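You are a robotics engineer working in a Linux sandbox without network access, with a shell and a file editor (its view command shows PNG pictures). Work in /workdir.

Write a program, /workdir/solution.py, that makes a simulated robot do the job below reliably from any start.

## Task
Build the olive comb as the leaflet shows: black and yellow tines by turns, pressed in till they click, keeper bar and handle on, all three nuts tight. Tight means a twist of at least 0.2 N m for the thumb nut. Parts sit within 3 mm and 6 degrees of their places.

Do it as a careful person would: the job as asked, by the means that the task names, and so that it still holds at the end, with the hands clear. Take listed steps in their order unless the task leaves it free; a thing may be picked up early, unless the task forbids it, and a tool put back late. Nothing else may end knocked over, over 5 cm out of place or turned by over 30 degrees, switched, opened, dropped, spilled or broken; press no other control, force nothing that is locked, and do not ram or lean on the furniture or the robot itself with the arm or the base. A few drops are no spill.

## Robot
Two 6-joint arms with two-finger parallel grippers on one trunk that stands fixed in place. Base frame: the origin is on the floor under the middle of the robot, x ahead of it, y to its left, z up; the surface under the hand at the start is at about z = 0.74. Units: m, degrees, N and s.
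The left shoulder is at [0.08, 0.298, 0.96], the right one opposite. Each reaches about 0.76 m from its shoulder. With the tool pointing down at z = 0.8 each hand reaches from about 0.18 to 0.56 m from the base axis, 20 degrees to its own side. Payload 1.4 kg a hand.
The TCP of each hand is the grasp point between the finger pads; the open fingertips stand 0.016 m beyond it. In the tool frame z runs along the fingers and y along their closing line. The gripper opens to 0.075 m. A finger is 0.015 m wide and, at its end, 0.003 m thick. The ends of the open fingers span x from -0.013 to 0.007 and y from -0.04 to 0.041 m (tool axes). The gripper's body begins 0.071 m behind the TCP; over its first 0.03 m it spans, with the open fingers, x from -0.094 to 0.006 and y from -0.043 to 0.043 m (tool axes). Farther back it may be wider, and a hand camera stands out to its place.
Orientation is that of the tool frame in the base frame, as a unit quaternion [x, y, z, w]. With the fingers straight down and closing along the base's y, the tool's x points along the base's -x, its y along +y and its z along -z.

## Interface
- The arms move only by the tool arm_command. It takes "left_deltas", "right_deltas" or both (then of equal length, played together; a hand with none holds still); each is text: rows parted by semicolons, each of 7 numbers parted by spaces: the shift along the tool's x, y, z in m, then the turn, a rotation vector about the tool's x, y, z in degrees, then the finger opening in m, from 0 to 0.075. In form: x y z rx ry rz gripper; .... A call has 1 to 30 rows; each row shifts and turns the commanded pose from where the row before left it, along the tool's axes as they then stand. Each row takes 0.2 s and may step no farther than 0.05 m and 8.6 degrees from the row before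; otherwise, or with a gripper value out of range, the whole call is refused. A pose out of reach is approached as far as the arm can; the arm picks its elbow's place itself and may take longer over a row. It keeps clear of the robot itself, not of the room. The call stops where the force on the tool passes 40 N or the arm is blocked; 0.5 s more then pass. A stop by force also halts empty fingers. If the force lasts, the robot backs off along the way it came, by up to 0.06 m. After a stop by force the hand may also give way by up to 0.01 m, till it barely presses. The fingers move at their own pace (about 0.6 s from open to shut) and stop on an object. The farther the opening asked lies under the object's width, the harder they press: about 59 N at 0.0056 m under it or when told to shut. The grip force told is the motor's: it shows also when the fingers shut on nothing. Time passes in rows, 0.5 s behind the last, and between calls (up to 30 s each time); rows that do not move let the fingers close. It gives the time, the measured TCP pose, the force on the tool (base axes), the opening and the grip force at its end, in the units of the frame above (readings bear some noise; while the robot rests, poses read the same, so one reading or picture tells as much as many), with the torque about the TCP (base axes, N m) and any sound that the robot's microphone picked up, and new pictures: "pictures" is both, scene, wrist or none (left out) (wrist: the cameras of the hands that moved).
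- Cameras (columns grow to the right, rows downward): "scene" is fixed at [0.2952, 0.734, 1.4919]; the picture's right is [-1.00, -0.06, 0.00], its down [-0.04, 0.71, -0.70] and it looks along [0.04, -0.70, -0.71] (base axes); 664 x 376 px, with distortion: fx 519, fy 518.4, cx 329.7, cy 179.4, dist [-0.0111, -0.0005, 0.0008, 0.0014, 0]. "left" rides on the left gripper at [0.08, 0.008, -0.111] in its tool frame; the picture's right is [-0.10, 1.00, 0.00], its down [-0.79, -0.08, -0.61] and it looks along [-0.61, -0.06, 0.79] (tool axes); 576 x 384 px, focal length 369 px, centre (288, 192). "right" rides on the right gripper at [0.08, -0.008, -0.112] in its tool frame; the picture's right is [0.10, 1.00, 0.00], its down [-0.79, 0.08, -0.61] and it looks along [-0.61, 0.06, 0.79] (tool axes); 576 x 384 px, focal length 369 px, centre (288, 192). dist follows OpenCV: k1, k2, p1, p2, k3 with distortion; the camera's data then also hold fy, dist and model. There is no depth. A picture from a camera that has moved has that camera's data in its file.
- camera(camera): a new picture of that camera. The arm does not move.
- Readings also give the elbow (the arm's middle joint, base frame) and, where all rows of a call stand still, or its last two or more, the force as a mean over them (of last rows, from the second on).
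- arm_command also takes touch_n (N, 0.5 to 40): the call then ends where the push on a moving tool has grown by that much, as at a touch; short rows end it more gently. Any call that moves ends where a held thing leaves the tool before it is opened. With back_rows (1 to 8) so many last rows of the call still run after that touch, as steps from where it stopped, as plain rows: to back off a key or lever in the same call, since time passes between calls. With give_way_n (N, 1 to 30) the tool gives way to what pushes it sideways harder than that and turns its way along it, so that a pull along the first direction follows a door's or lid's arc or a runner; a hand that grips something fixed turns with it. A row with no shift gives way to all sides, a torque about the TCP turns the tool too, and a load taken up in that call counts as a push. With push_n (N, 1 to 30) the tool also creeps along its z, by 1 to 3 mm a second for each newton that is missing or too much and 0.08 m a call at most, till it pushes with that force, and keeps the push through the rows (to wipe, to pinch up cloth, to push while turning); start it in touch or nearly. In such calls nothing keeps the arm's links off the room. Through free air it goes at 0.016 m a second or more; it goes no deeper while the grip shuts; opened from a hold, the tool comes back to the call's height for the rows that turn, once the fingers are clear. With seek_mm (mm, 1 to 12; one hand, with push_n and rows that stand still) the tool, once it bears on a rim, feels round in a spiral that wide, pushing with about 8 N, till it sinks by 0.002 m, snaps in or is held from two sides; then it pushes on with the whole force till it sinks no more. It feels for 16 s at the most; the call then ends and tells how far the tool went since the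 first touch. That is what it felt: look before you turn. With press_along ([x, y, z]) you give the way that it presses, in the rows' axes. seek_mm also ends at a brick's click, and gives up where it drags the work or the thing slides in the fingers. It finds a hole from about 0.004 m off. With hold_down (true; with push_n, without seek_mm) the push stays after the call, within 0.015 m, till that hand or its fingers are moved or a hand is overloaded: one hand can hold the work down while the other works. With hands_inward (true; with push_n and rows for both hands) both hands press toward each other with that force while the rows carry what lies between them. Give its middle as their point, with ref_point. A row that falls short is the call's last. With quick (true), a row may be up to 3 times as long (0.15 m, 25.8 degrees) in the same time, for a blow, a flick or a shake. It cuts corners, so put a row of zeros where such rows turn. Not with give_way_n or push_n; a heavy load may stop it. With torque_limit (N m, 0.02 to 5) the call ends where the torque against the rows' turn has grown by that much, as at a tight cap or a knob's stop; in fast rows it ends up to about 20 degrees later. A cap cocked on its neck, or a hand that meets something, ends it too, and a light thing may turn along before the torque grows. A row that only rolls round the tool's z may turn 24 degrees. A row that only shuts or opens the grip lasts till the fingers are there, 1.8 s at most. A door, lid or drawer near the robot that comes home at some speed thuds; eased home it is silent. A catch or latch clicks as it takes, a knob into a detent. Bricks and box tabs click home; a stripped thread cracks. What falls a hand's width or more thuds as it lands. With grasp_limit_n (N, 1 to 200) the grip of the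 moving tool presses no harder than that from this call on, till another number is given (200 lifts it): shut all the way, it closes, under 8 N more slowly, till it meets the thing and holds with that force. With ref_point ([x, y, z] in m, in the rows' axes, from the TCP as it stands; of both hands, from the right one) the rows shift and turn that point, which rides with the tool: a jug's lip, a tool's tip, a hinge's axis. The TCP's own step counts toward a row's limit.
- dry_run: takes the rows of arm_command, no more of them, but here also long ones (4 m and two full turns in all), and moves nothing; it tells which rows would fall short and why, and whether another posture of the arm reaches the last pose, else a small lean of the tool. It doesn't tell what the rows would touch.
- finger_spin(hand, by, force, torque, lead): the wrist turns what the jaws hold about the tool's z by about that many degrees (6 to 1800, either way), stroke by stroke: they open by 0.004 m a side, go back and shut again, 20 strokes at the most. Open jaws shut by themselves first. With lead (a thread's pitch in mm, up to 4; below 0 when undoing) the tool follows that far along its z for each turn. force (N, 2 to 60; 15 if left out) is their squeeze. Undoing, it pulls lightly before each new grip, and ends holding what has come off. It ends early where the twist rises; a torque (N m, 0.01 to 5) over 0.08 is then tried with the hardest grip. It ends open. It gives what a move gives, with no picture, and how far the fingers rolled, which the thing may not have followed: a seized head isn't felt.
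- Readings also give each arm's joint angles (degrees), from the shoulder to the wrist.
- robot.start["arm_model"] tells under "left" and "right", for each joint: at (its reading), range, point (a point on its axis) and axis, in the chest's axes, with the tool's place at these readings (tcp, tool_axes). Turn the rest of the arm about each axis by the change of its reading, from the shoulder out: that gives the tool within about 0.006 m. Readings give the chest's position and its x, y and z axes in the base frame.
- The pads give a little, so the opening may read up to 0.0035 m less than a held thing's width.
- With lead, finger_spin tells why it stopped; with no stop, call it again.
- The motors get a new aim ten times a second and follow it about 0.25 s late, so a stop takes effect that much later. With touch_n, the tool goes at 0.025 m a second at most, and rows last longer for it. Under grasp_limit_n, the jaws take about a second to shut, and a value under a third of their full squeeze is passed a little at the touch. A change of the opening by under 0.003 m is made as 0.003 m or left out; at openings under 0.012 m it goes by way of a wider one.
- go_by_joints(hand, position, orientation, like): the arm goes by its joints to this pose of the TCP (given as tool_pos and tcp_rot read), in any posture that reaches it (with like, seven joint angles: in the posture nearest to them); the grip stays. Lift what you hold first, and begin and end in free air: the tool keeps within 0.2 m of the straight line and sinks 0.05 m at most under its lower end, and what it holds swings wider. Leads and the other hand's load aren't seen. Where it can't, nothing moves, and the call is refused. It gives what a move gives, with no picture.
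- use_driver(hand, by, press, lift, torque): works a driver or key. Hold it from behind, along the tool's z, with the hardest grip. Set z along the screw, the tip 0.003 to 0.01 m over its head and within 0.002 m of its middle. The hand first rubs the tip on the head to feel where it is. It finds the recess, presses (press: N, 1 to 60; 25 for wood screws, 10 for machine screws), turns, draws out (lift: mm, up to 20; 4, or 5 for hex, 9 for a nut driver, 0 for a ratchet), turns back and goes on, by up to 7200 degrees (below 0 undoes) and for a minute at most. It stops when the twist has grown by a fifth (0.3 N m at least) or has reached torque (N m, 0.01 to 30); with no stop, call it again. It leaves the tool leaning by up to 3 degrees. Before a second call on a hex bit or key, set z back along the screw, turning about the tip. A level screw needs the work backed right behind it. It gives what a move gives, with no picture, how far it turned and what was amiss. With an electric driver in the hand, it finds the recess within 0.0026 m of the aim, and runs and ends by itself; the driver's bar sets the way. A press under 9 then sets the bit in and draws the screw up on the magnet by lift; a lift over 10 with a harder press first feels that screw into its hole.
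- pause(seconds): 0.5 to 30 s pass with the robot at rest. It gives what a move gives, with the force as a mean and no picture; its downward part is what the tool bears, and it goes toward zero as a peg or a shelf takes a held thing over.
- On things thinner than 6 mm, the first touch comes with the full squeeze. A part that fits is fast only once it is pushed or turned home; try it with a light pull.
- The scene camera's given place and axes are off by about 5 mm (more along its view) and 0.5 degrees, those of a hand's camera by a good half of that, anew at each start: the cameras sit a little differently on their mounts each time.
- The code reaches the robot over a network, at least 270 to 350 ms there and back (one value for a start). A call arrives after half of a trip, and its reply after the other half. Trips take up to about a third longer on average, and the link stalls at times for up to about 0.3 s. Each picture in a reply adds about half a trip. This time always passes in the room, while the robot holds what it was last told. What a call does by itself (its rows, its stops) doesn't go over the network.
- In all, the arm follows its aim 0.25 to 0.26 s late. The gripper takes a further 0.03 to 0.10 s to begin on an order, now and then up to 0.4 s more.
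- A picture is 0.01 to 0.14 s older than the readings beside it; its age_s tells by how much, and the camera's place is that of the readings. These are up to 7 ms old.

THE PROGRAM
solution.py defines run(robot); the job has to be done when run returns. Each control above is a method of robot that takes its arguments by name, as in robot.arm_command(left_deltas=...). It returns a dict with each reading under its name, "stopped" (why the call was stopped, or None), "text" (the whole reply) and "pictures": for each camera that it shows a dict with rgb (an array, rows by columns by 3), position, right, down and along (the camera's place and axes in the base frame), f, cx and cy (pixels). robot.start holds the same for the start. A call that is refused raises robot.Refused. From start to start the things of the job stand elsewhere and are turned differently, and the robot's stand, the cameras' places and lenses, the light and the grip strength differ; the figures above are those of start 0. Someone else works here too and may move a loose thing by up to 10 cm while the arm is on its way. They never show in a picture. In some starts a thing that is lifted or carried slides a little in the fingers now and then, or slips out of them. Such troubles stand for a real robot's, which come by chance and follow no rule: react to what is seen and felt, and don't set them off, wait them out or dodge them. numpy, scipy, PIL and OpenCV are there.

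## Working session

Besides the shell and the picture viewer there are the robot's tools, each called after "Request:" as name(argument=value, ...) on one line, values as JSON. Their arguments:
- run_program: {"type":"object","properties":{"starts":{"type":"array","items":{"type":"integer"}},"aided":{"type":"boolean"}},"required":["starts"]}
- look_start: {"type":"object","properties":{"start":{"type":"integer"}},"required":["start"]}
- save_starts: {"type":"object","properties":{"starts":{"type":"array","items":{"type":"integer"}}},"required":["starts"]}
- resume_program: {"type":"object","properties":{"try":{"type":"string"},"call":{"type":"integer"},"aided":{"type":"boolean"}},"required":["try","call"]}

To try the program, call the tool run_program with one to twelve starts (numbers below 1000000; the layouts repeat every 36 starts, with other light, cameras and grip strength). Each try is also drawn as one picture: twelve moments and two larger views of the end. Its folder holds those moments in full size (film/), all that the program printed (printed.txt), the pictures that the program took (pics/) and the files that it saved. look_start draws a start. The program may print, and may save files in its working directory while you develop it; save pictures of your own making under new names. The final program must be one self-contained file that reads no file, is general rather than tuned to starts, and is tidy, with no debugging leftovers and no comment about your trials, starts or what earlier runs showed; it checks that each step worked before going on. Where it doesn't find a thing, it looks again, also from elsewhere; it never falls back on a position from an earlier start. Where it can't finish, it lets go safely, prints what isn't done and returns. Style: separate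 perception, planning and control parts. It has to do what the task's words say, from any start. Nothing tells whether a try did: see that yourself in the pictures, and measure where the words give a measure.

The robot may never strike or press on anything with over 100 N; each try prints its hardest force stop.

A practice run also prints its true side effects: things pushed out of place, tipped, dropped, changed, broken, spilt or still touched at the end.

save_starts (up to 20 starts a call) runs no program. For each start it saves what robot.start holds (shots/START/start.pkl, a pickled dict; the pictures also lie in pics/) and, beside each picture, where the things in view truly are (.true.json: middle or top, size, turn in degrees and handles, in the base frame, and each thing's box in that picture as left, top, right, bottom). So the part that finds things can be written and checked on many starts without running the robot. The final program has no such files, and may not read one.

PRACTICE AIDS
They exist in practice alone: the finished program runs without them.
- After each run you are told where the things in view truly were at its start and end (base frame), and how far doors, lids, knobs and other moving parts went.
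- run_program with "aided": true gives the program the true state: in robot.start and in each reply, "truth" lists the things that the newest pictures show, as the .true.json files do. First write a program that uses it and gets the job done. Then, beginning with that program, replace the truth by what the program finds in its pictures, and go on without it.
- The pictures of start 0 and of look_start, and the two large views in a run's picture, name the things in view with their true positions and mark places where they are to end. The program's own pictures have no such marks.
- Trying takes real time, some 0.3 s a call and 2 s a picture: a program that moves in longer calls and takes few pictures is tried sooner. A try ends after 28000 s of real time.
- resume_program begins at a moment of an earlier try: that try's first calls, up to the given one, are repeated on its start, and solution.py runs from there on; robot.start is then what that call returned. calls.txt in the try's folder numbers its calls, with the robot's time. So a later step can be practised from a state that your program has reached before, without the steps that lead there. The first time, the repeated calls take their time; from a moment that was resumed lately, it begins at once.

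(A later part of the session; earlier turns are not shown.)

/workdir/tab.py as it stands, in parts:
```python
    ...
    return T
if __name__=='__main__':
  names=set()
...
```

View /workdir/v/a.png

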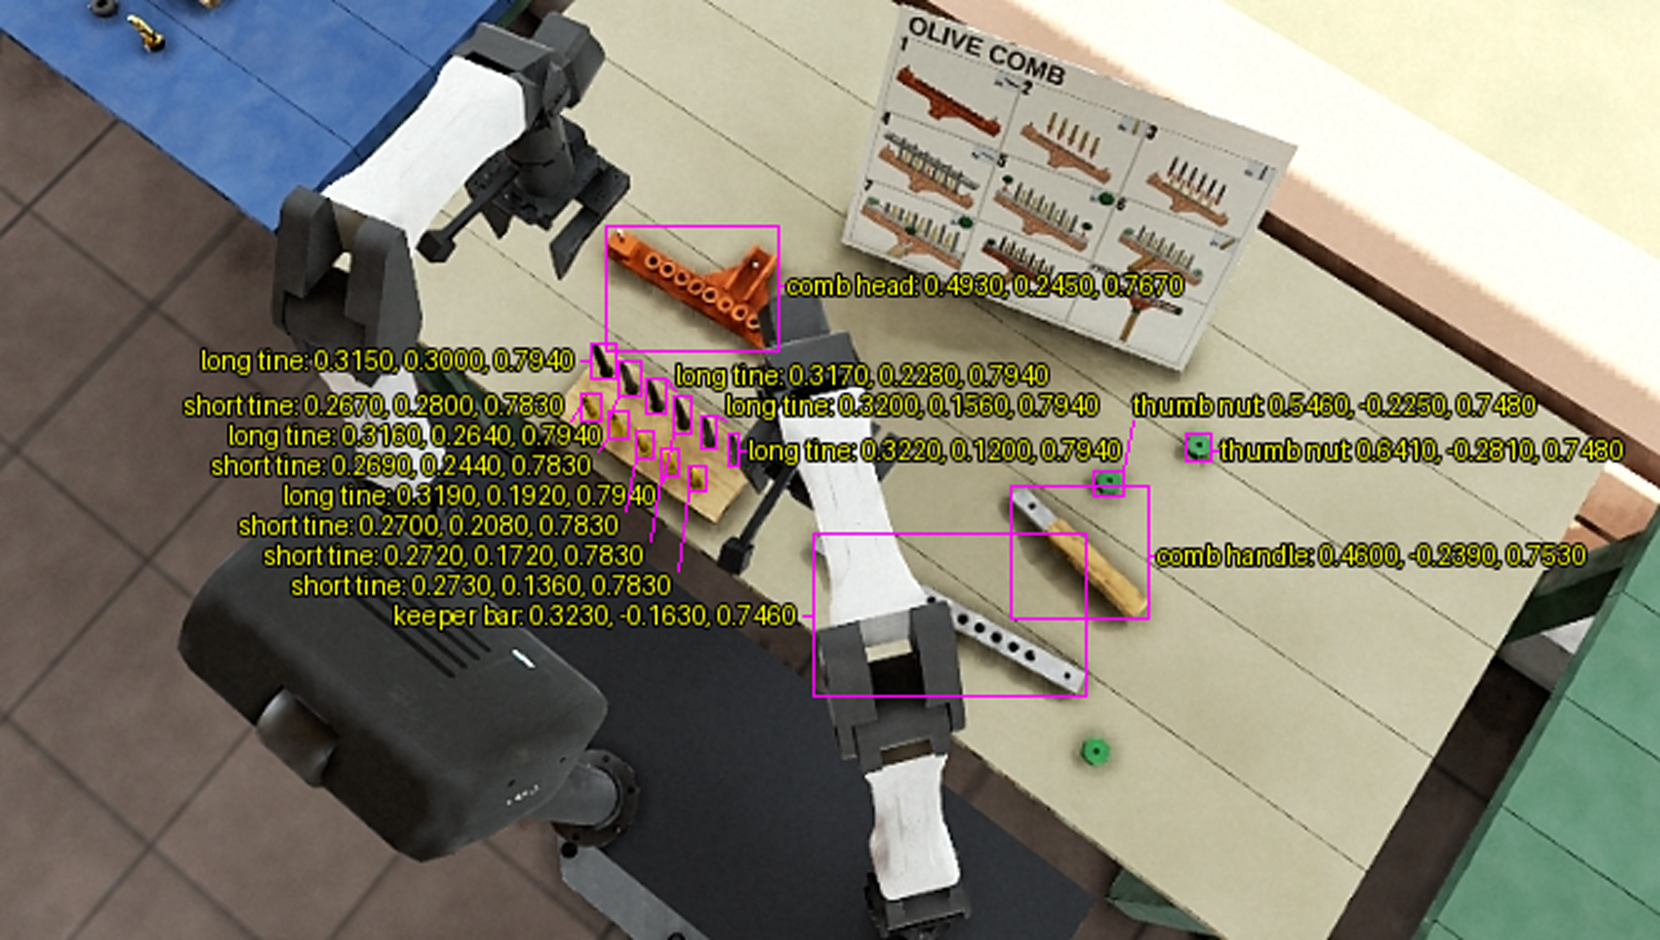

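View /workdir/v/hands0.png

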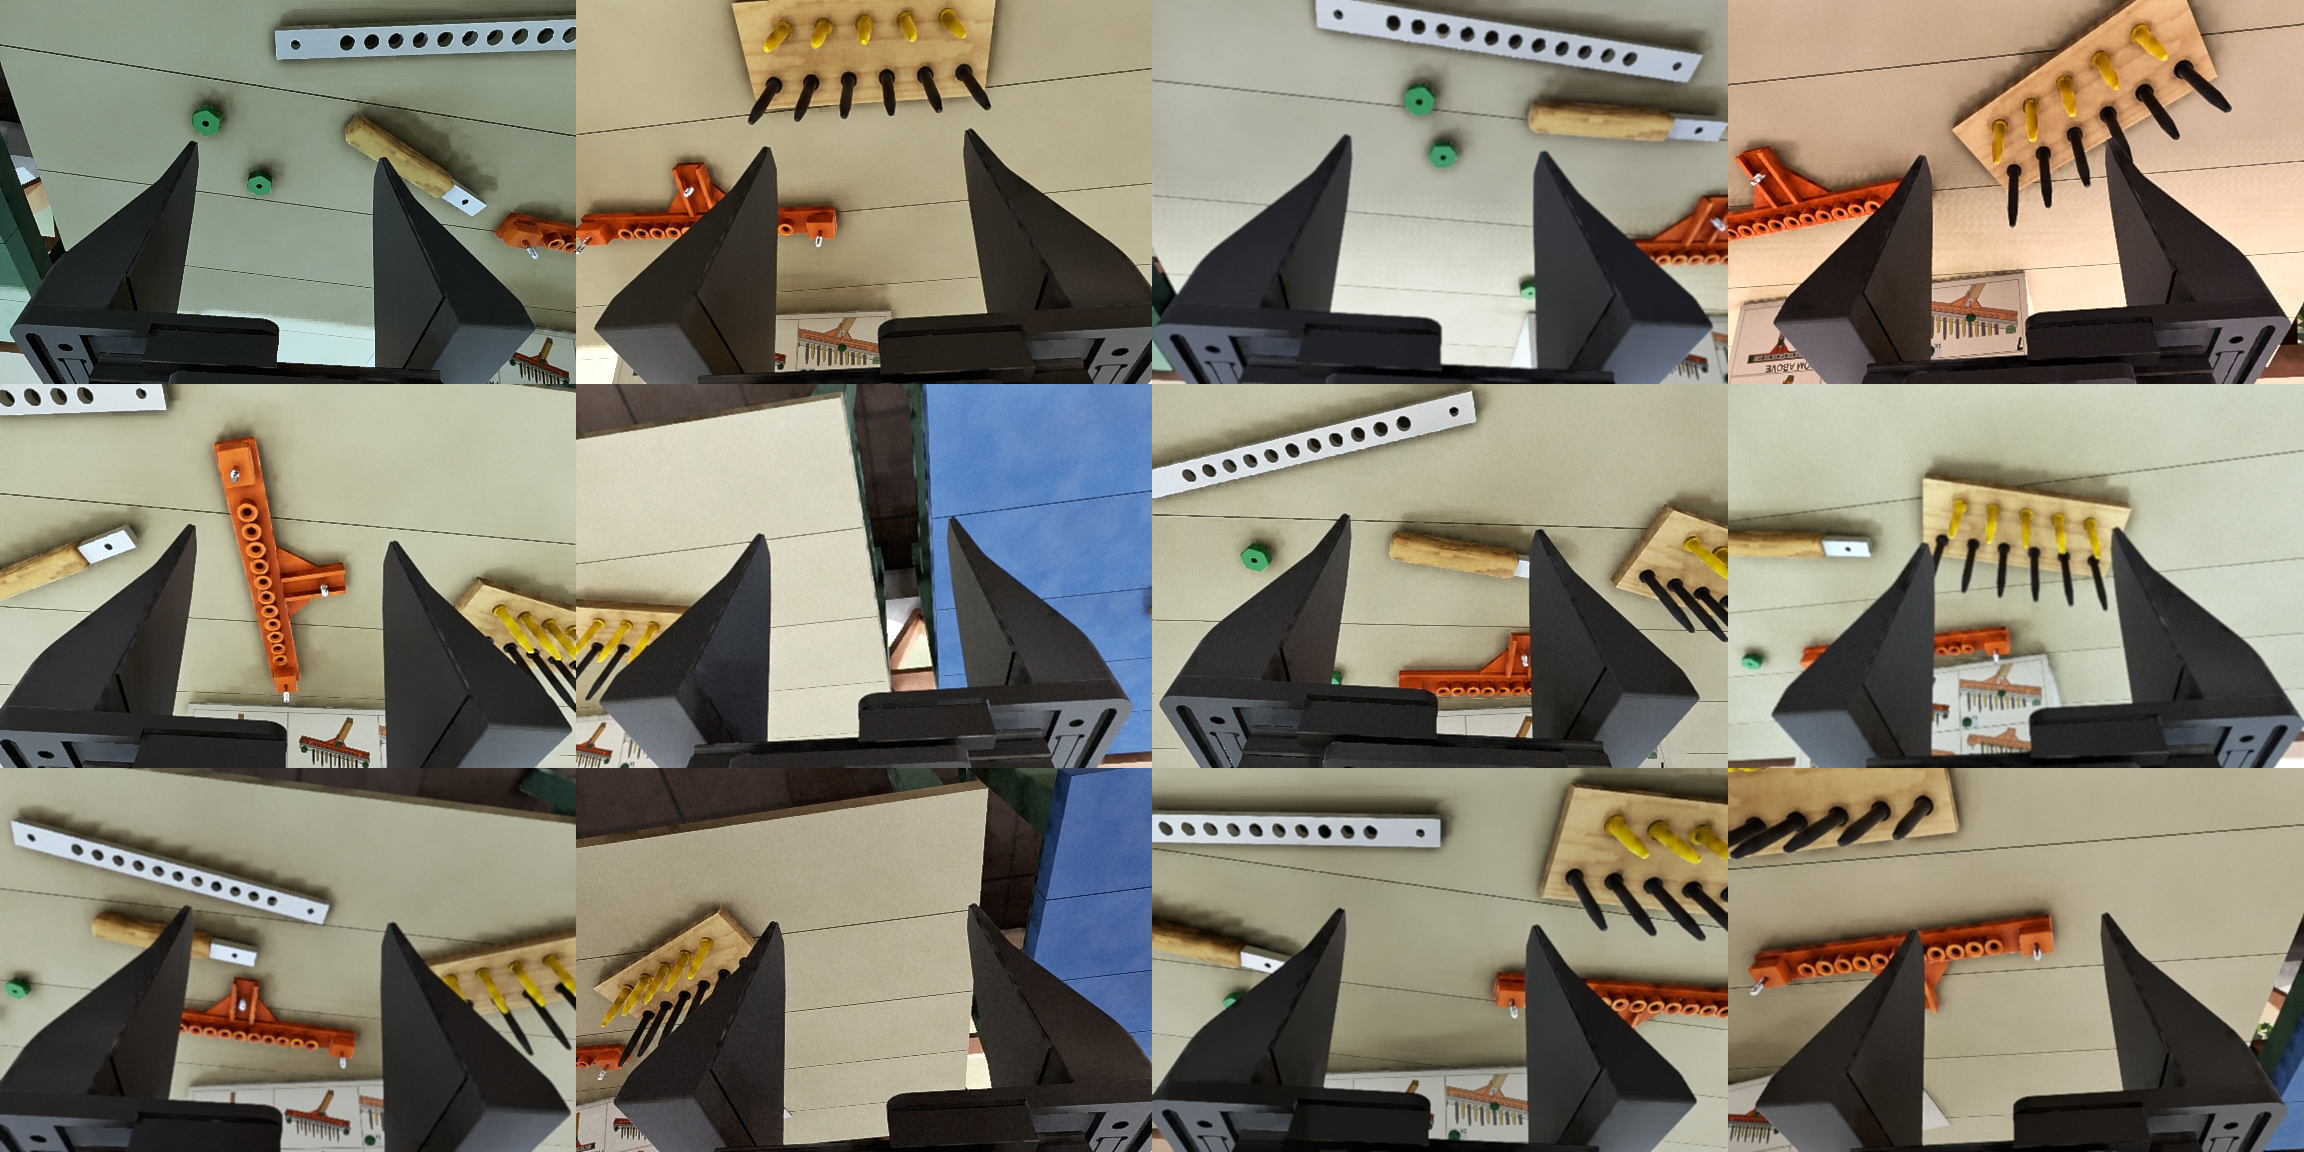

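```bash
cd /workdir && cat > k0.py <<'E'
import pickle,numpy as np
from scipy.spatial.transform import Rotation as Rot
np.set_printoptions(precision=4,suppress=True,linewidth=150)
for side in ['left','right']:
  acc=[]
  for i in range(36):
    d=pickle.load(open(f'shots/{i}/start.pkl','rb')); m=d['arm_model'][side]
    P=np.array(m['point']+[m['tcp']]);A=np.array(m['axis']+m['tool_axes']);q=np.array(m['at'])
    ref=np.array([0,0,0,90,90,90,0.])
    for j in [0,1,3,4,5,6]:
        R=Rot.from_rotvec(A[j]/np.linalg.norm(A[j])*np.radians(ref[j]-q[j])).as_matrix()
        P[j+1:]=(P[j+1:]-P[j])@R.T+P[j];A[j+1:]=A[j+1:]@R.T
    p=d['pictures'][side]; R=Rot.from_quat(d[side+'_tcp_rot']).as_matrix(); R=np.array(m['tool_axes']).T
    cam=np.array([R.T@(p['position']-d[side+'_tool_pos']),R.T@p['right'],R.T@p['down'],R.T@p['along'],[p['f'],p['cx'],p['cy']]])
    acc.append(np.vstack([P,A,cam]))
  acc=np.array(acc);print(side);print(np.hstack([acc.mean(0),acc.std(0)]))
for i in range(0,36,3):
    d=pickle.load(open(f'shots/{i}/start.pkl','rb'));p=d['pictures']['scene']
    print(i,p['position'],p['f'],p['rgb'].shape,p.get('dist'),p.get('model'),d['left_tool_pos'],d['right_tool_pos'],d['pictures']['left'].keys()-{'rgb','position','right','down','along','f','cx','cy'})
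E
python3 k0.py
```

```text
left
[[  0.06     0.3     -0.0409   0.       0.       0.    ]
 [  0.08     0.3     -0.       0.       0.       0.    ]
 [  0.08     0.3     -0.       0.       0.       0.    ]
 [  0.08     0.3      0.264    0.       0.       0.    ]
 [  0.325    0.3      0.324    0.       0.       0.    ]
 [  0.3645   0.3      0.25     0.       0.       0.    ]
 [  0.325    0.3      0.2147   0.       0.       0.    ]
 [  0.281    0.3      0.0837   0.       0.       0.    ]
 [  0.       0.      -1.       0.       0.       0.    ]
 [ -0.       1.       0.       0.0001   0.       0.    ]
 [  0.       0.       0.       0.       0.       0.    ]
 [ -0.       1.      -0.       0.0001   0.       0.    ]
 [ -0.       1.       0.       0.0001   0.       0.    ]
 [  1.       0.      -0.       0.       0.0001   0.0001]
 [  0.       0.       1.       0.0001   0.0001   0.    ]
 [ -1.      -0.       0.       0.       0.0001   0.0001]
 [ -0.       1.      -0.       0.0001   0.       0.0001]
 [ -0.      -0.      -1.       0.0001   0.0001   0.    ]
 [  0.0795   0.0081  -0.1113   0.0001   0.0002   0.0002]
 [ -0.0974   0.9953   0.0002   0.0011   0.0001   0.0009]
 [ -0.7872  -0.0769  -0.6119   0.0005   0.0009   0.0007]
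 [ -0.6089  -0.0598   0.791    0.0007   0.0011   0.0005]
 [368.6    288.     192.       0.       0.       0.    ]]
right
[[  0.06    -0.3     -0.0409   0.       0.       0.    ]
 [  0.08    -0.3     -0.       0.       0.       0.    ]
 [  0.08    -0.3     -0.       0.       0.       0.    ]
 [  0.08    -0.3      0.264    0.       0.       0.    ]
 [  0.325   -0.3      0.324    0.       0.       0.    ]
 [  0.3645  -0.3      0.25     0.       0.       0.    ]
 [  0.325   -0.3      0.2147   0.       0.       0.    ]
 [  0.281   -0.3      0.0837   0.       0.       0.    ]
 [  0.       0.       1.       0.       0.       0.    ]
 [  0.       1.       0.       0.       0.       0.    ]
 [  0.       0.       0.       0.       0.       0.    ]
 [  0.       1.       0.       0.       0.       0.    ]
 [  0.       1.       0.       0.       0.       0.    ]
 [ -1.       0.       0.       0.       0.0001   0.0001]
 [ -0.       0.      -1.       0.0001   0.0001   0.    ]
 [ -1.       0.       0.       0.       0.0001   0.0001]
 [  0.       1.       0.       0.0001   0.       0.0001]
 [ -0.       0.      -1.       0.0001   0.0001   0.    ]
 [  0.0809  -0.0071  -0.1123   0.0002   0.0001   0.0001]
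 [  0.0976   0.9952   0.0001   0.0012   0.0001   0.0008]
 [ -0.7872   0.0773  -0.6119   0.0005   0.0009   0.0006]
 [ -0.609    0.0596   0.791    0.0006   0.0011   0.0005]
 [368.6    288.     192.       0.       0.       0.    ]]
0 [0.2952 0.734  1.4919] 519.0 (376, 664, 3) [-0.0111 -0.0005  0.0008  0.0014  0.    ] radial [0.29, 0.2692, 0.9924] [0.3009, -0.3944, 0.9575] {'age_s'}
3 [ 0.3362 -0.7112  1.4732] 359.1 (376, 664, 3) [-0.0111 -0.0005  0.0008  0.0014  0.    ] radial [0.3255, 0.2223, 1.0047] [0.3146, -0.1096, 0.9593] {'age_s'}
6 [ 0.3304 -0.5582  1.7087] 346.1 (376, 664, 3) [-0.0111 -0.0005  0.0008  0.0014  0.    ] radial [0.274, 0.5761, 0.9599] [0.2679, -0.0516, 0.9587] {'age_s'}
9 [ 0.3857 -0.5319  1.6143] 395.6 (376, 664, 3) [-0.0111 -0.0005  0.0008  0.0014  0.    ] radial [0.3302, 0.3098, 0.9587] [0.2715, -0.0202, 0.959] {'age_s'}
12 [0.1617 0.5532 1.6591] 365.0 (376, 664, 3) [-0.0111 -0.0005  0.0008  0.0014  0.    ] radial [0.2528, 0.4759, 1.0023] [0.2709, -0.4508, 0.9575] {'age_s'}
15 [ 0.3924 -0.7869  1.3911] 384.4 (376, 664, 3) [-0.0111 -0.0005  0.0008  0.0014  0.    ] radial [0.3048, 0.2504, 0.9903] [0.2713, 0.001, 0.9594] {'age_s'}
18 [0.4045 0.5373 1.5908] 519.0 (376, 664, 3) [-0.0111 -0.0005  0.0008  0.0014  0.    ] radial [0.3095, 0.2476, 0.9595] [0.3191, -0.0915, 0.9592] {'age_s'}
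21 [ 0.0856 -0.2429  2.1155] 519.0 (376, 664, 3) [-0.0111 -0.0005  0.0008  0.0014  0.    ] radial [0.3619, 0.2509, 0.9579] [0.3223, -0.0832, 0.9579] {'age_s'}
24 [0.3205 0.4384 1.6946] 399.3 (376, 664, 3) [-0.0111 -0.0005  0.0008  0.0014  0.    ] radial [0.3314, 0.2138, 0.9589] [0.3101, -0.1239, 0.9593] {'age_s'}
27 [ 0.1234 -0.1452  1.756 ] 375.5 (376, 664, 3) [-0.0111 -0.0005  0.0008  0.0014  0.    ] radial [0.3206, 0.3996, 0.9595] [0.2685, 0.0429, 0.9577] {'age_s'}
30 [ 0.221  -0.6855  1.6181] 335.2 (376, 664, 3) [-0.0111 -0.0005  0.0008  0.0014  0.    ] radial [0.2717, 0.5775, 0.9603] [0.271, -0.036, 0.9588] {'age_s'}
33 [0.1863 0.7884 1.6074] 519.0 (376, 664, 3) [-0.0111 -0.0005  0.0008  0.0014  0.    ] radial [0.1972, 0.6205, 0.961] [0.2708, 0.0213, 0.9582] {'age_s'}
```

```bash
mkdir -p /workdir/dev && cd /workdir && cat > dev/base0.py <<'E'
import numpy as np, pickle, cv2
from scipy.spatial.transform import Rotation as Rot
np.set_printoptions(precision=4,suppress=True,linewidth=170)
PTS=np.array([[0,0,0],[.02,0,0],[.02,0,.264],[.265,0,.324],[.3045,0,.25],[.265,0,.2147]])
AXES=np.array([[0,0,1],[0,1,0],[0,1,0],[0,1,0],[1,0,0],[0,0,1.]])
TCP=np.array([.221,0,.0837]); DOWN=np.diag([-1.,1,-1])
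BASE={'left':np.array([.06,.3,.96]),'right':np.array([.06,-.3,.96])}
SIGN={'left':np.array([-1,1,1,1,1,1]),'right':np.array([1,1,1,1,-1,-1])}
REF=np.array([0,0,90,90,90,0.])
def rv(v): return cv2.Rodrigues(np.asarray(v,float))[0]
def lg(R): return Rot.from_matrix(R).as_rotvec()
def myq(side,j): return np.radians((np.delete(j,2)-REF)*SIGN[side])
def fk(side,q,full=False):
    R=np.eye(3);t=BASE[side].copy();P=[];A=[]
    for p,a,x in zip(PTS,AXES,q):
        P.append(R@p+t);A.append(R@a)
        R=R@rv(a*x);t=P[-1]-R@p
    if full: return R@TCP+t,R@DOWN,np.array(P),np.array(A)
    return R@TCP+t,R@DOWN
def ori(yaw,pitch=0,roll=0):
    return rv([0,0,np.radians(yaw)])@rv([0,-np.radians(pitch),0])@rv([0,0,np.radians(roll)])@DOWN
class Rec:
    def __init__(s,robot):
        s.robot=robot;s.last=robot.start;s.log=[('start',{},robot.start)]
        s.cmd={h:s.pose(h) for h in BASE};s.g={h:.075 for h in BASE}
    def pose(s,h,r=None):
        r=r or s.last
        return np.array(r[h+'_tool_pos']),Rot.from_quat(r[h+'_tcp_rot']).as_matrix()
    def call(s,name,**kw):
        r=getattr(s.robot,name)(**kw);s.log.append((name,kw,r))
        if 'left_tool_pos' in r: s.last=r
        return r
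    def save(s): pickle.dump(s.log,open('log.pkl','wb'))
    def rows(s,h,p,R,g=None,step=.03,still=0,frm=None):
        p0,R0=frm or s.cmd[h]
        if g is not None: s.g[h]=g
        w=lg(R0.T@R);n=int(max(1,np.ceil(np.linalg.norm(p-p0)/step),np.ceil(np.degrees(np.linalg.norm(w))/8)))
        out=[]
        for i in range(n):
            Ri=R0@rv(w*i/n);out.append([*(Ri.T@(p-p0)/n),*np.degrees(w/n),s.g[h]])
        out+=[[0]*6+[s.g[h]]]*still
        return '; '.join(' '.join('%.6f'%x for x in r) for r in out)
    def go(s,h,p,R,g=None,step=.03,still=0,frm=None,**kw):
        p=np.array(p,float)
        r=s.call('arm_command',**{h+'_deltas':s.rows(h,p,R,g,step,still,frm)},**kw)
        s.cmd[h]=(p,R);pm,Rm=s.pose(h)
        print(len(s.log)-1,h,'t%.1f'%r['time'],'aim',p,'err mm',((pm-p)*1e3).round(1),'deg',np.degrees(lg(Rm@R.T)).round(1),'F',r[h+'_contact_force'],'gap',r[h+'_finger_gap'],r['stopped'] or '')
        return r
E
cat > dev/e1.py <<'E'
def run(robot):
    b=Rec(robot)
    try:
        r=b.go('left',[.33,.25,.98],ori(-15,30));print(r['text']);print(r.keys())
        r=b.go('left',[.33,.25,.98],ori(-15,30))
        r=b.go('left',[.33,.25,.98],ori(-15,30))
        for i in range(4): b.go('left',[.331+.001*i,.25,.98],ori(-15,30))
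        b.go('left',[.55,.12,.98],ori(-15,55),pictures='both')
        b.go('left',[.62,.12,1.0],ori(-15,55),pictures='wrist')
        b.go('left',[.62,.12,.92],ori(-15,45),pictures='wrist')
        b.go('left',[.62,.02,.92],ori(-20,45),pictures='wrist')
        b.go('left',[.50,.05,.90],ori(-10,20),pictures='wrist')
        b.go('left',[.48,.05,.82],ori(-4,10),pictures='wrist')
        b.go('left',[.48,.17,.82],ori(-4,0),pictures='wrist')
        b.go('left',[.40,.27,.92],ori(0,0),pictures='wrist')
        b.go('left',[.33,.27,.87],ori(0,0),pictures='wrist')
        b.go('left',[.30,.27,.87],ori(0,0),pictures='wrist')
        b.go('left',[.30,.27,.87],ori(0,0),g=0.03,still=3,pictures='wrist')
        b.go('left',[.30,.27,.87],ori(0,0),g=0.0,still=3,pictures='both')
        b.go('right',[.33,-.25,.9],ori(10,0),pictures='wrist')
        b.go('right',[.29,-.25,.79],ori(10,0),pictures='wrist')
        b.go('right',[.42,-.24,.80],ori(-25,0),pictures='wrist')
        b.go('right',[.48,-.21,.80],ori(-25,30),pictures='wrist')
        b.go('right',[.466,-.409,.79],ori(-15,0),pictures='wrist')
        r=b.go('right',[.466,-.409,.79],ori(-15,0),g=0,still=3,pictures='wrist')
        print(r['text']);print(r.get('truth'))
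    finally: b.save()
E
cat dev/base0.py dev/e1.py > solution.py
```

```text
(no output)
```

Request:
run_program(starts=[0], aided=true)

```text
start 0: the program ran to its end; ended at 45 s after 25 calls; force stops 0; side effects: none; picture: runs/004_start0/film.png
truly, at the start (base frame, m): comb head middle [0.46, 0.048, 0.767], turned -94.0 degrees; keeper bar middle [0.285, -0.254, 0.746], turned -79.0 degrees; comb handle middle [0.419, -0.246, 0.753], turned -25.0 degrees; long tine middle [0.336, 0.356, 0.794], turned -93.0 degrees; long tine middle [0.334, 0.32, 0.794], turned -93.0 degrees; long tine middle [0.332, 0.284, 0.794], turned -93.0 degrees; long tine middle [0.33, 0.248, 0.794], turned -93.0 degrees; long tine middle [0.329, 0.212, 0.794], turned -93.0 degrees; long tine middle [0.327, 0.176, 0.794], turned -93.0 degrees; short tine middle [0.287, 0.341, 0.783], turned -93.0 degrees; short tine middle [0.285, 0.305, 0.783], turned -93.0 degrees; short tine middle [0.283, 0.269, 0.783], turned -93.0 degrees; short tine middle [0.282, 0.233, 0.783], turned -93.0 degrees; short tine middle [0.28, 0.197, 0.783], turned -93.0 degrees; thumb nut middle [0.624, -0.1, 0.748], turned 83.0 degrees; thumb nut middle [0.466, -0.409, 0.748], turned -91.0 degrees
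truly, at the end (base frame, m): comb head middle [0.46, 0.048, 0.767], turned -94.0 degrees; keeper bar middle [0.285, -0.254, 0.746], turned -79.0 degrees; long tine middle [0.336, 0.356, 0.794], turned -93.0 degrees; long tine middle [0.334, 0.32, 0.794], turned -93.0 degrees; long tine middle [0.332, 0.284, 0.794], turned -93.0 degrees; long tine middle [0.33, 0.248, 0.794], turned -93.0 degrees; long tine middle [0.329, 0.212, 0.794], turned -93.0 degrees; long tine middle [0.327, 0.176, 0.794], turned -93.0 degrees; short tine middle [0.287, 0.341, 0.783], turned -93.0 degrees; short tine middle [0.285, 0.305, 0.783], turned -93.0 degrees; short tine middle [0.283, 0.269, 0.783], turned -93.0 degrees; short tine middle [0.282, 0.233, 0.783], turned -93.0 degrees; short tine middle [0.28, 0.197, 0.783], turned -93.0 degrees; thumb nut middle [0.624, -0.1, 0.748], turned 83.0 degrees; thumb nut middle [0.466, -0.409, 0.748], turned -91.0 degrees; thumb nut middle [0.399, -0.468, 0.748], turned 85.0 degrees
0, 73.1, 54.7, 90.0, 0.1]
right_elbow: [0.28, -0.3591, 1.1229]
right joints allow a turn about the tool's z of: [120.0, -120.0]
chest position: [0.0001, -0.0002, 0.96]
chest axes: [[1.0, 0.0, 0.0], [0.0, 1.0, 0.0], [0.0, 0.0, 1.0]]
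[{'name': 'comb head', 'centre': [0.46, 0.048, 0.767], 'size': [0.32, 0.104, 0.053], 'yaw': -94.0, 'tilt': 0, 'foot_top_z': [0.74, 0.793]}, {'name': 'keeper bar', 'centre': [0.285, -0.254, 0.746], 'size': [0.32, 0.024, 0.012], 'yaw': -79.0, 'tilt': 0, 'foot_top_z': [0.74, 0.752]}, {'name': 'long tine', 'centre': [0.336, 0.356, 0.794], 'size': [0.016, 0.016, 0.099], 'yaw': -93.0, 'tilt': 0, 'foot_top_z': [0.745, 0.844]}, {'name': 'long tine', 'centre': [0.334, 0.32, 0.794], 'size': [0.016, 0.016, 0.099], 'yaw': -93.0, 'tilt': 0, 'foot_top_z': [0.745, 0.844]}, {'name': 'long tine', 'centre': [0.332, 0.284, 0.794], 'size': [0.016, 0.016, 0.099], 'yaw': -93.0, 'tilt': 0, 'foot_top_z': [0.745, 0.844]}, {'name': 'long tine', 'centre': [0.33, 0.248, 0.794], 'size': [0.016, 0.016, 0.099], 'yaw': -93.0, 'tilt': 0, 'foot_top_z': [0.745, 0.844]}, {'name': 'long tine', 'centre': [0.329, 0.212, 0.794], 'size': [0.016, 0.016, 0.099], 'yaw': -93.0, 'tilt': 0, 'foot_top_z': [0.745, 0.844]}, {'name': 'long tine', 'centre': [0.327, 0.176, 0.794], 'size': [0.016, 0.016, 0.099], 'yaw': -93.0, 'tilt': 0, 'foot_top_z': [0.745, 0.844]}, {'name': 'short tine', 'centre': [0.287, 0.341, 0.783], 'size': [0.016, 0.016, 0.077], 'yaw': -93.0, 'tilt': 0, 'foot_top_z': [0.745, 0.822]}, {'name': 'short tine', 'centre': [0.285, 0.305, 0.783], 'size': [0.016, 0.016, 0.077], 'yaw': -93.0, 'tilt': 0, 'foot_top_z': [0.745, 0.822]}, {'name': 'short tine', 'centre': [0.283, 0.269, 0.783], 'size': [0.016, 0.016, 0.077], 'yaw': -93.0, 'tilt': 0, 'foot_top_z': [0.745, 0.822]}, {'name': 'short tine', 'centre': [0.282, 0.233, 0.783], 'size': [0.016, 0.016, 0.077], 'yaw': -93.0, 'tilt': 0, 'foot_top_z': [0.745, 0.822]}, {'name': 'short tine', 'centre': [0.28, 0.197, 0.783], 'size': [0.016, 0.016, 0.077], 'yaw': -93.0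, 'tilt': 0, 'foot_top_z': [0.745, 0.822]}, {'name': 'thumb nut', 'centre': [0.624, -0.1, 0.748], 'size': [0.027, 0.027, 0.017], 'yaw': 83.0, 'tilt': 0, 'foot_top_z': [0.74, 0.757]}, {'name': 'thumb nut', 'centre': [0.466, -0.409, 0.748], 'size': [0.027, 0.027, 0.017], 'yaw': -91.0, 'tilt': 0, 'foot_top_z': [0.74, 0.757]}, {'name': 'thumb nut', 'centre': [0.399, -0.468, 0.748], 'size': [0.027, 0.027, 0.017], 'yaw': 85.0, 'tilt': 0, 'foot_top_z': [0.74, 0.757]}]
```

```bash
cd /workdir && ls runs/004_start0 runs/004_start0/pics | head -90 | tr '\n' ' '; cut -c1-260 runs/004_start0/printed.txt | head -52; head -5 runs/004_start0/calls.txt | cut -c1-200
cat > mont.py <<'E'
import sys,cv2,numpy as np,glob,os
def mont(files,out,cols=3,s=1.0):
    ims=[]
    for f in files:
        a=cv2.imread(f) if isinstance(f,str) else f
        a=cv2.resize(a,None,fx=s,fy=s,interpolation=cv2.INTER_CUBIC if s>1 else cv2.INTER_AREA)
        if isinstance(f,str): cv2.putText(a,os.path.basename(f)[:-4],(3,14),0,.5,(255,0,255),1)
        ims.append(a)
    H=max(a.shape[0] for a in ims);W=max(a.shape[1] for a in ims);cols=min(cols,len(ims))
    g=np.zeros((H*((len(ims)+cols-1)//cols),W*cols,3),np.uint8)
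    for i,a in enumerate(ims): g[i//cols*H:i//cols*H+a.shape[0],i%cols*W:i%cols*W+a.shape[1]]=a
    cv2.imwrite(out,g)
if __name__=='__main__':
    d=glob.glob(f'runs/{int(sys.argv[1]):03d}_*')[0]
    fs=[f for n in sys.argv[4:] for f in sorted(glob.glob(f'{d}/pics/{n}*.png'))]
    mont(fs,'v/a.png',int(sys.argv[2]),float(sys.argv[3]))
E
```

```text
runs/004_start0: calls.txt film film.png log.pkl pics printed.txt solution.py  runs/004_start0/pics: 000_left.json 000_left.png 000_right.json 000_right.png 000_scene.json 000_scene.png 009_left.json 009_left.png 009_scene.json 009_scene.png 010_left.json 010_left.png 011_left.json 011_left.png 012_left.json 012_left.png 014_left.json 014_left.png 015_left.json 015_left.png 016_left.json 016_left.png 018_left.json 018_left.png 019_left.json 019_left.png 020_left.json 020_left.png 022_left.json 022_left.png 023_left.json 023_left.png 023_scene.json 023_scene.png 024_right.json 024_right.png 025_right.json 025_right.png 026_right.json 026_right.png 028_right.json 028_right.png 029_right.json 029_right.png 030_right.json 030_right.png 1 left t1.7 aim [0.33 0.25 0.98] err mm [0.7 1.8 0.3] deg [0.4 0.  0.3] F [4.5, -0.6, 3.5] gap 0.0751 
time: 1.7
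left_tool_pos: [0.3307, 0.2518, 0.9803]
left_tcp_rot: [0.124, 0.958, -0.03, 0.256]
left_contact_force: [4.5, -0.6, 3.5]
left_ft_torque: [0.09, 0.11, 0.12]
left_finger_gap: 0.0751
left_gripper_force: 0.0
left_joint angles: [9.4, -17.3, 0.0, 121.4, 46.1, 87.6, -4.8]
left_elbow: [0.0022, 0.3099, 1.212]
right_tool_pos: [0.3009, -0.3944, 0.9575]
right_tcp_rot: [0.002, 1.0, -0.009, -0.003]
right_contact_force: [0.0, -0.5, 0.5]
right_ft_torque: [-0.03, 0.03, -0.03]
right_finger_gap: 0.0751
right_gripper_force: 0.1
right_joint angles: [-17.8, 6.3, 0.0, 103.1, 70.5, 91.0, -17.6]
right_elbow: [0.1068, -0.3151, 1.2219]
left joints allow a turn about the tool's z of: [120.0, -130.0]
chest position: [0.0001, -0.0002, 0.96]
chest axes: [[1.0, 0.0, 0.0], [0.0, 1.0, 0.0], [0.0, 0.0, 1.0]]
dict_keys(['stopped', 'text', 'time', 'left_tool_pos', 'left_tcp_rot', 'left_contact_force', 'left_ft_torque', 'left_finger_gap', 'left_gripper_force', 'left_joint angles', 'left_elbow', 'right_tool_pos', 'right_tcp_rot', 'right_contact_force', 'right_ft_torqu
2 left t2.8 aim [0.33 0.25 0.98] err mm [0.7 1.2 0.2] deg [0.3 0.  0.1] F [1.2, 0.1, 0.5] gap 0.0751 
3 left t3.8 aim [0.33 0.25 0.98] err mm [0.7 1.2 0.2] deg [0.3 0.  0.1] F [1.5, -0.1, 0.8] gap 0.0751 
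4 left t4.9 aim [0.331 0.25  0.98 ] err mm [-0.2  1.3  0.2] deg [0.4 0.  0.2] F [1.0, 0.4, -0.4] gap 0.0751 
5 left t6.0 aim [0.332 0.25  0.98 ] err mm [-0.9  1.5  0.1] deg [0.4 0.  0.2] F [-1.0, -0.2, 0.0] gap 0.0751 
6 left t7.1 aim [0.333 0.25  0.98 ] err mm [-1.5  1.6 -0.6] deg [0.3 0.1 0.1] F [-0.5, 0.5, -1.2] gap 0.0751 
7 left t8.2 aim [0.334 0.25  0.98 ] err mm [-2.5  1.  -0.8] deg [0.4 0.1 0.1] F [-2.6, 1.4, -2.6] gap 0.0751 
8 left t10.9 aim [0.55 0.12 0.98] err mm [-0.7  1.4 -0.5] deg [ 0.2  0.2 -0.2] F [-8.4, 3.3, -1.9] gap 0.0751 
9 left t12.7 aim [0.62 0.12 1.  ] err mm [-2.2 -0.2  1.8] deg [-0.1 -0.1  0. ] F [-11.0, 3.6, -3.0] gap 0.0751 
10 left t14.3 aim [0.62 0.12 0.92] err mm [-0.7 -1.1  3.1] deg [-0.2 -0.6 -0.1] F [-8.3, 2.2, -0.8] gap 0.0751 
11 left t16.6 aim [0.62 0.02 0.92] err mm [-0.4  0.9 -1.1] deg [ 0.1 -0.  -0.1] F [-13.5, 6.8, -2.1] gap 0.0751 
12 left t18.9 aim [0.5  0.05 0.9 ] err mm [ 0.9  1.3 -2.6] deg [ 0.1  0.1 -0.2] F [-8.5, 5.8, -1.5] gap 0.0751 
13 left t20.5 aim [0.48 0.05 0.82] err mm [ 0.1 -0.2  0.5] deg [ 0.1 -0.2 -0.4] F [3.3, -1.2, 1.7] gap 0.0751 
14 left t22.5 aim [0.48 0.17 0.82] err mm [ 2.1 -0.2 -1. ] deg [ 0.2 -0.4 -0.1] F [12.7, -4.4, -1.9] gap 0.0751 
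15 left t24.8 aim [0.4  0.27 0.92] err mm [ 1.9 -1.1 -0.6] deg [ 0.  -0.1  0. ] F [2.3, -1.8, -0.9] gap 0.0751 
16 left t26.4 aim [0.33 0.27 0.87] err mm [ 0.7  1.5 -0.8] deg [0.  0.2 0. ] F [4.2, 0.5, 0.6] gap 0.0751 
17 left t27.9 aim [0.3  0.27 0.87] err mm [ 0.   1.6 -0.3] deg [0.1 0.5 0.1] F [7.5, -1.0, 1.2] gap 0.0751 
18 left t30.0 aim [0.3  0.27 0.87] err mm [ 0.   1.2 -0.5] deg [0.1 0.5 0. ] F [1.4, 0.3, 0.3] gap 0.0303 
19 left t32.0 aim [0.3  0.27 0.87] err mm [-0.4  1.3 -0.7] deg [0.1 0.3 0.1] F [1.7, 1.1, -0.1] gap 0.0 
20 right t34.5 aim [ 0.33 -0.25  0.9 ] err mm [-0.1 -0.5  1.1] deg [-0.2 -0.4 -0. ] F [-3.0, -0.9, 0.7] gap 0.0751 
21 right t36.3 aim [ 0.29 -0.25  0.79] err mm [ 1.7 -1.   1.5] deg [-0.1 -0.2 -0. ] F [1.2, 0.5, 1.2] gap 0.0751 
22 right t38.4 aim [ 0.42 -0.24  0.8 ] err mm [-0.9  0.8  0.7] deg [-0.2  0.   0.3] F [-7.8, -1.2, 1.6] gap 0.0751 
23 right t40.3 aim [ 0.48 -0.21  0.8 ] err mm [-0.7 -1.4 -2.8] deg [-0.   0.5  0.1] F [6.5, 2.3, -2.5] gap 0.0751 
24 right t42.7 aim [ 0.466 -0.409  0.79 ] err mm [-1.6  0.1  1.6] deg [-0.1 -0.1 -0.1] F [-9.9, 3.4, 0.2] gap 0.0751 
25 right t44.9 aim [ 0.466 -0.409  0.79 ] err mm [-0.3 -0.1  1.6] deg [-0.  -0.2 -0.2] F [-1.5, 0.4, -0.2] gap 0.0 
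time: 44.9
left_tool_pos: [0.2996, 0.2713, 0.8693]
left_tcp_rot: [-0.001, 1.0, 0.001, -0.003]
left_contact_force: [1.8, 0.5, 0.7]
left_mean force: [1.79, 0.53, 0.17]
left_ft_torque: [0.01, 0.04, -0.05]
1 1.7 s arm_command
2 2.8 s arm_command
3 3.8 s arm_command
4 4.9 s arm_command
5 6.0 s arm_command
```

```bash
cd /workdir && python3 mont.py 4 3 1 009_l 010 011 012 014 015 016 018 019 020 022 023_l 024 025 026 028 029 030
```

```text
(no output)
```

View /workdir/v/a.png

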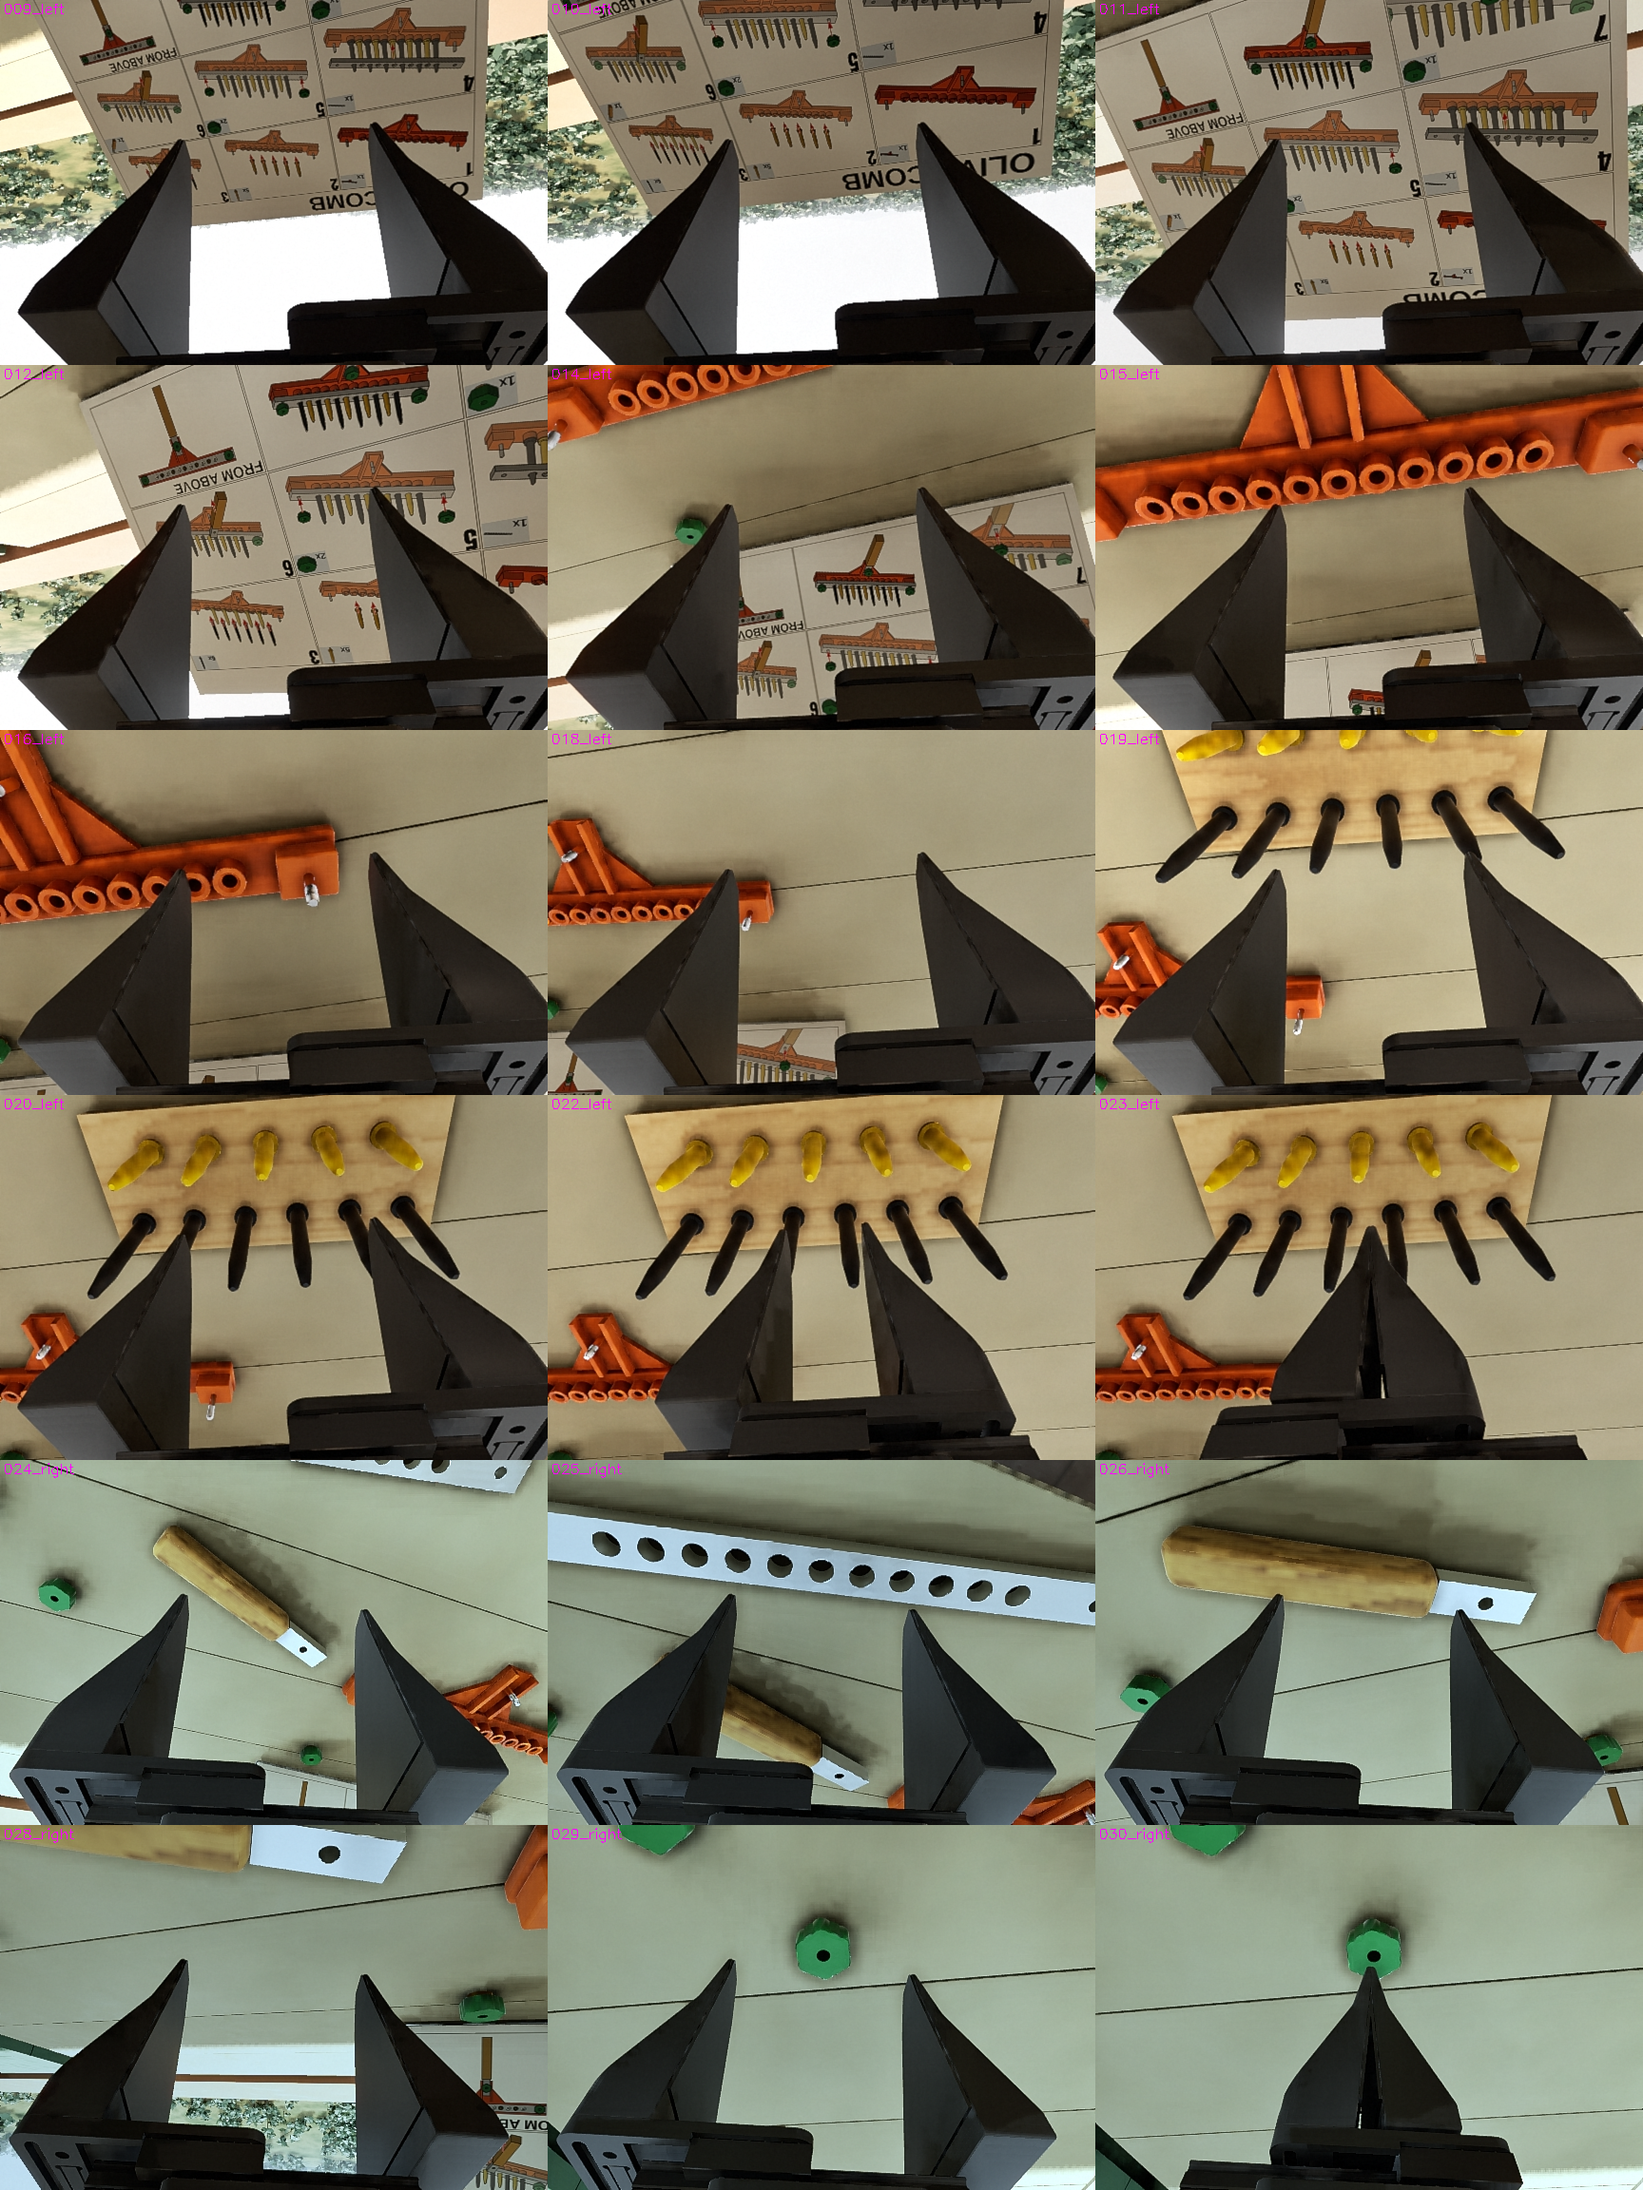

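```bash
cd /workdir && python3 -c "
import cv2,numpy as np
a=cv2.imread('runs/004_start0/pics/011_left.png')[::-1,::-1][70:,30:]
b=cv2.imread('runs/004_start0/pics/012_left.png')[::-1,::-1][170:,30:]
cv2.imwrite('v/a.png',cv2.resize(np.vstack([a,b]),None,fx=2.2,fy=2.2,interpolation=cv2.INTER_CUBIC))
"
```

```text
(no output)
```

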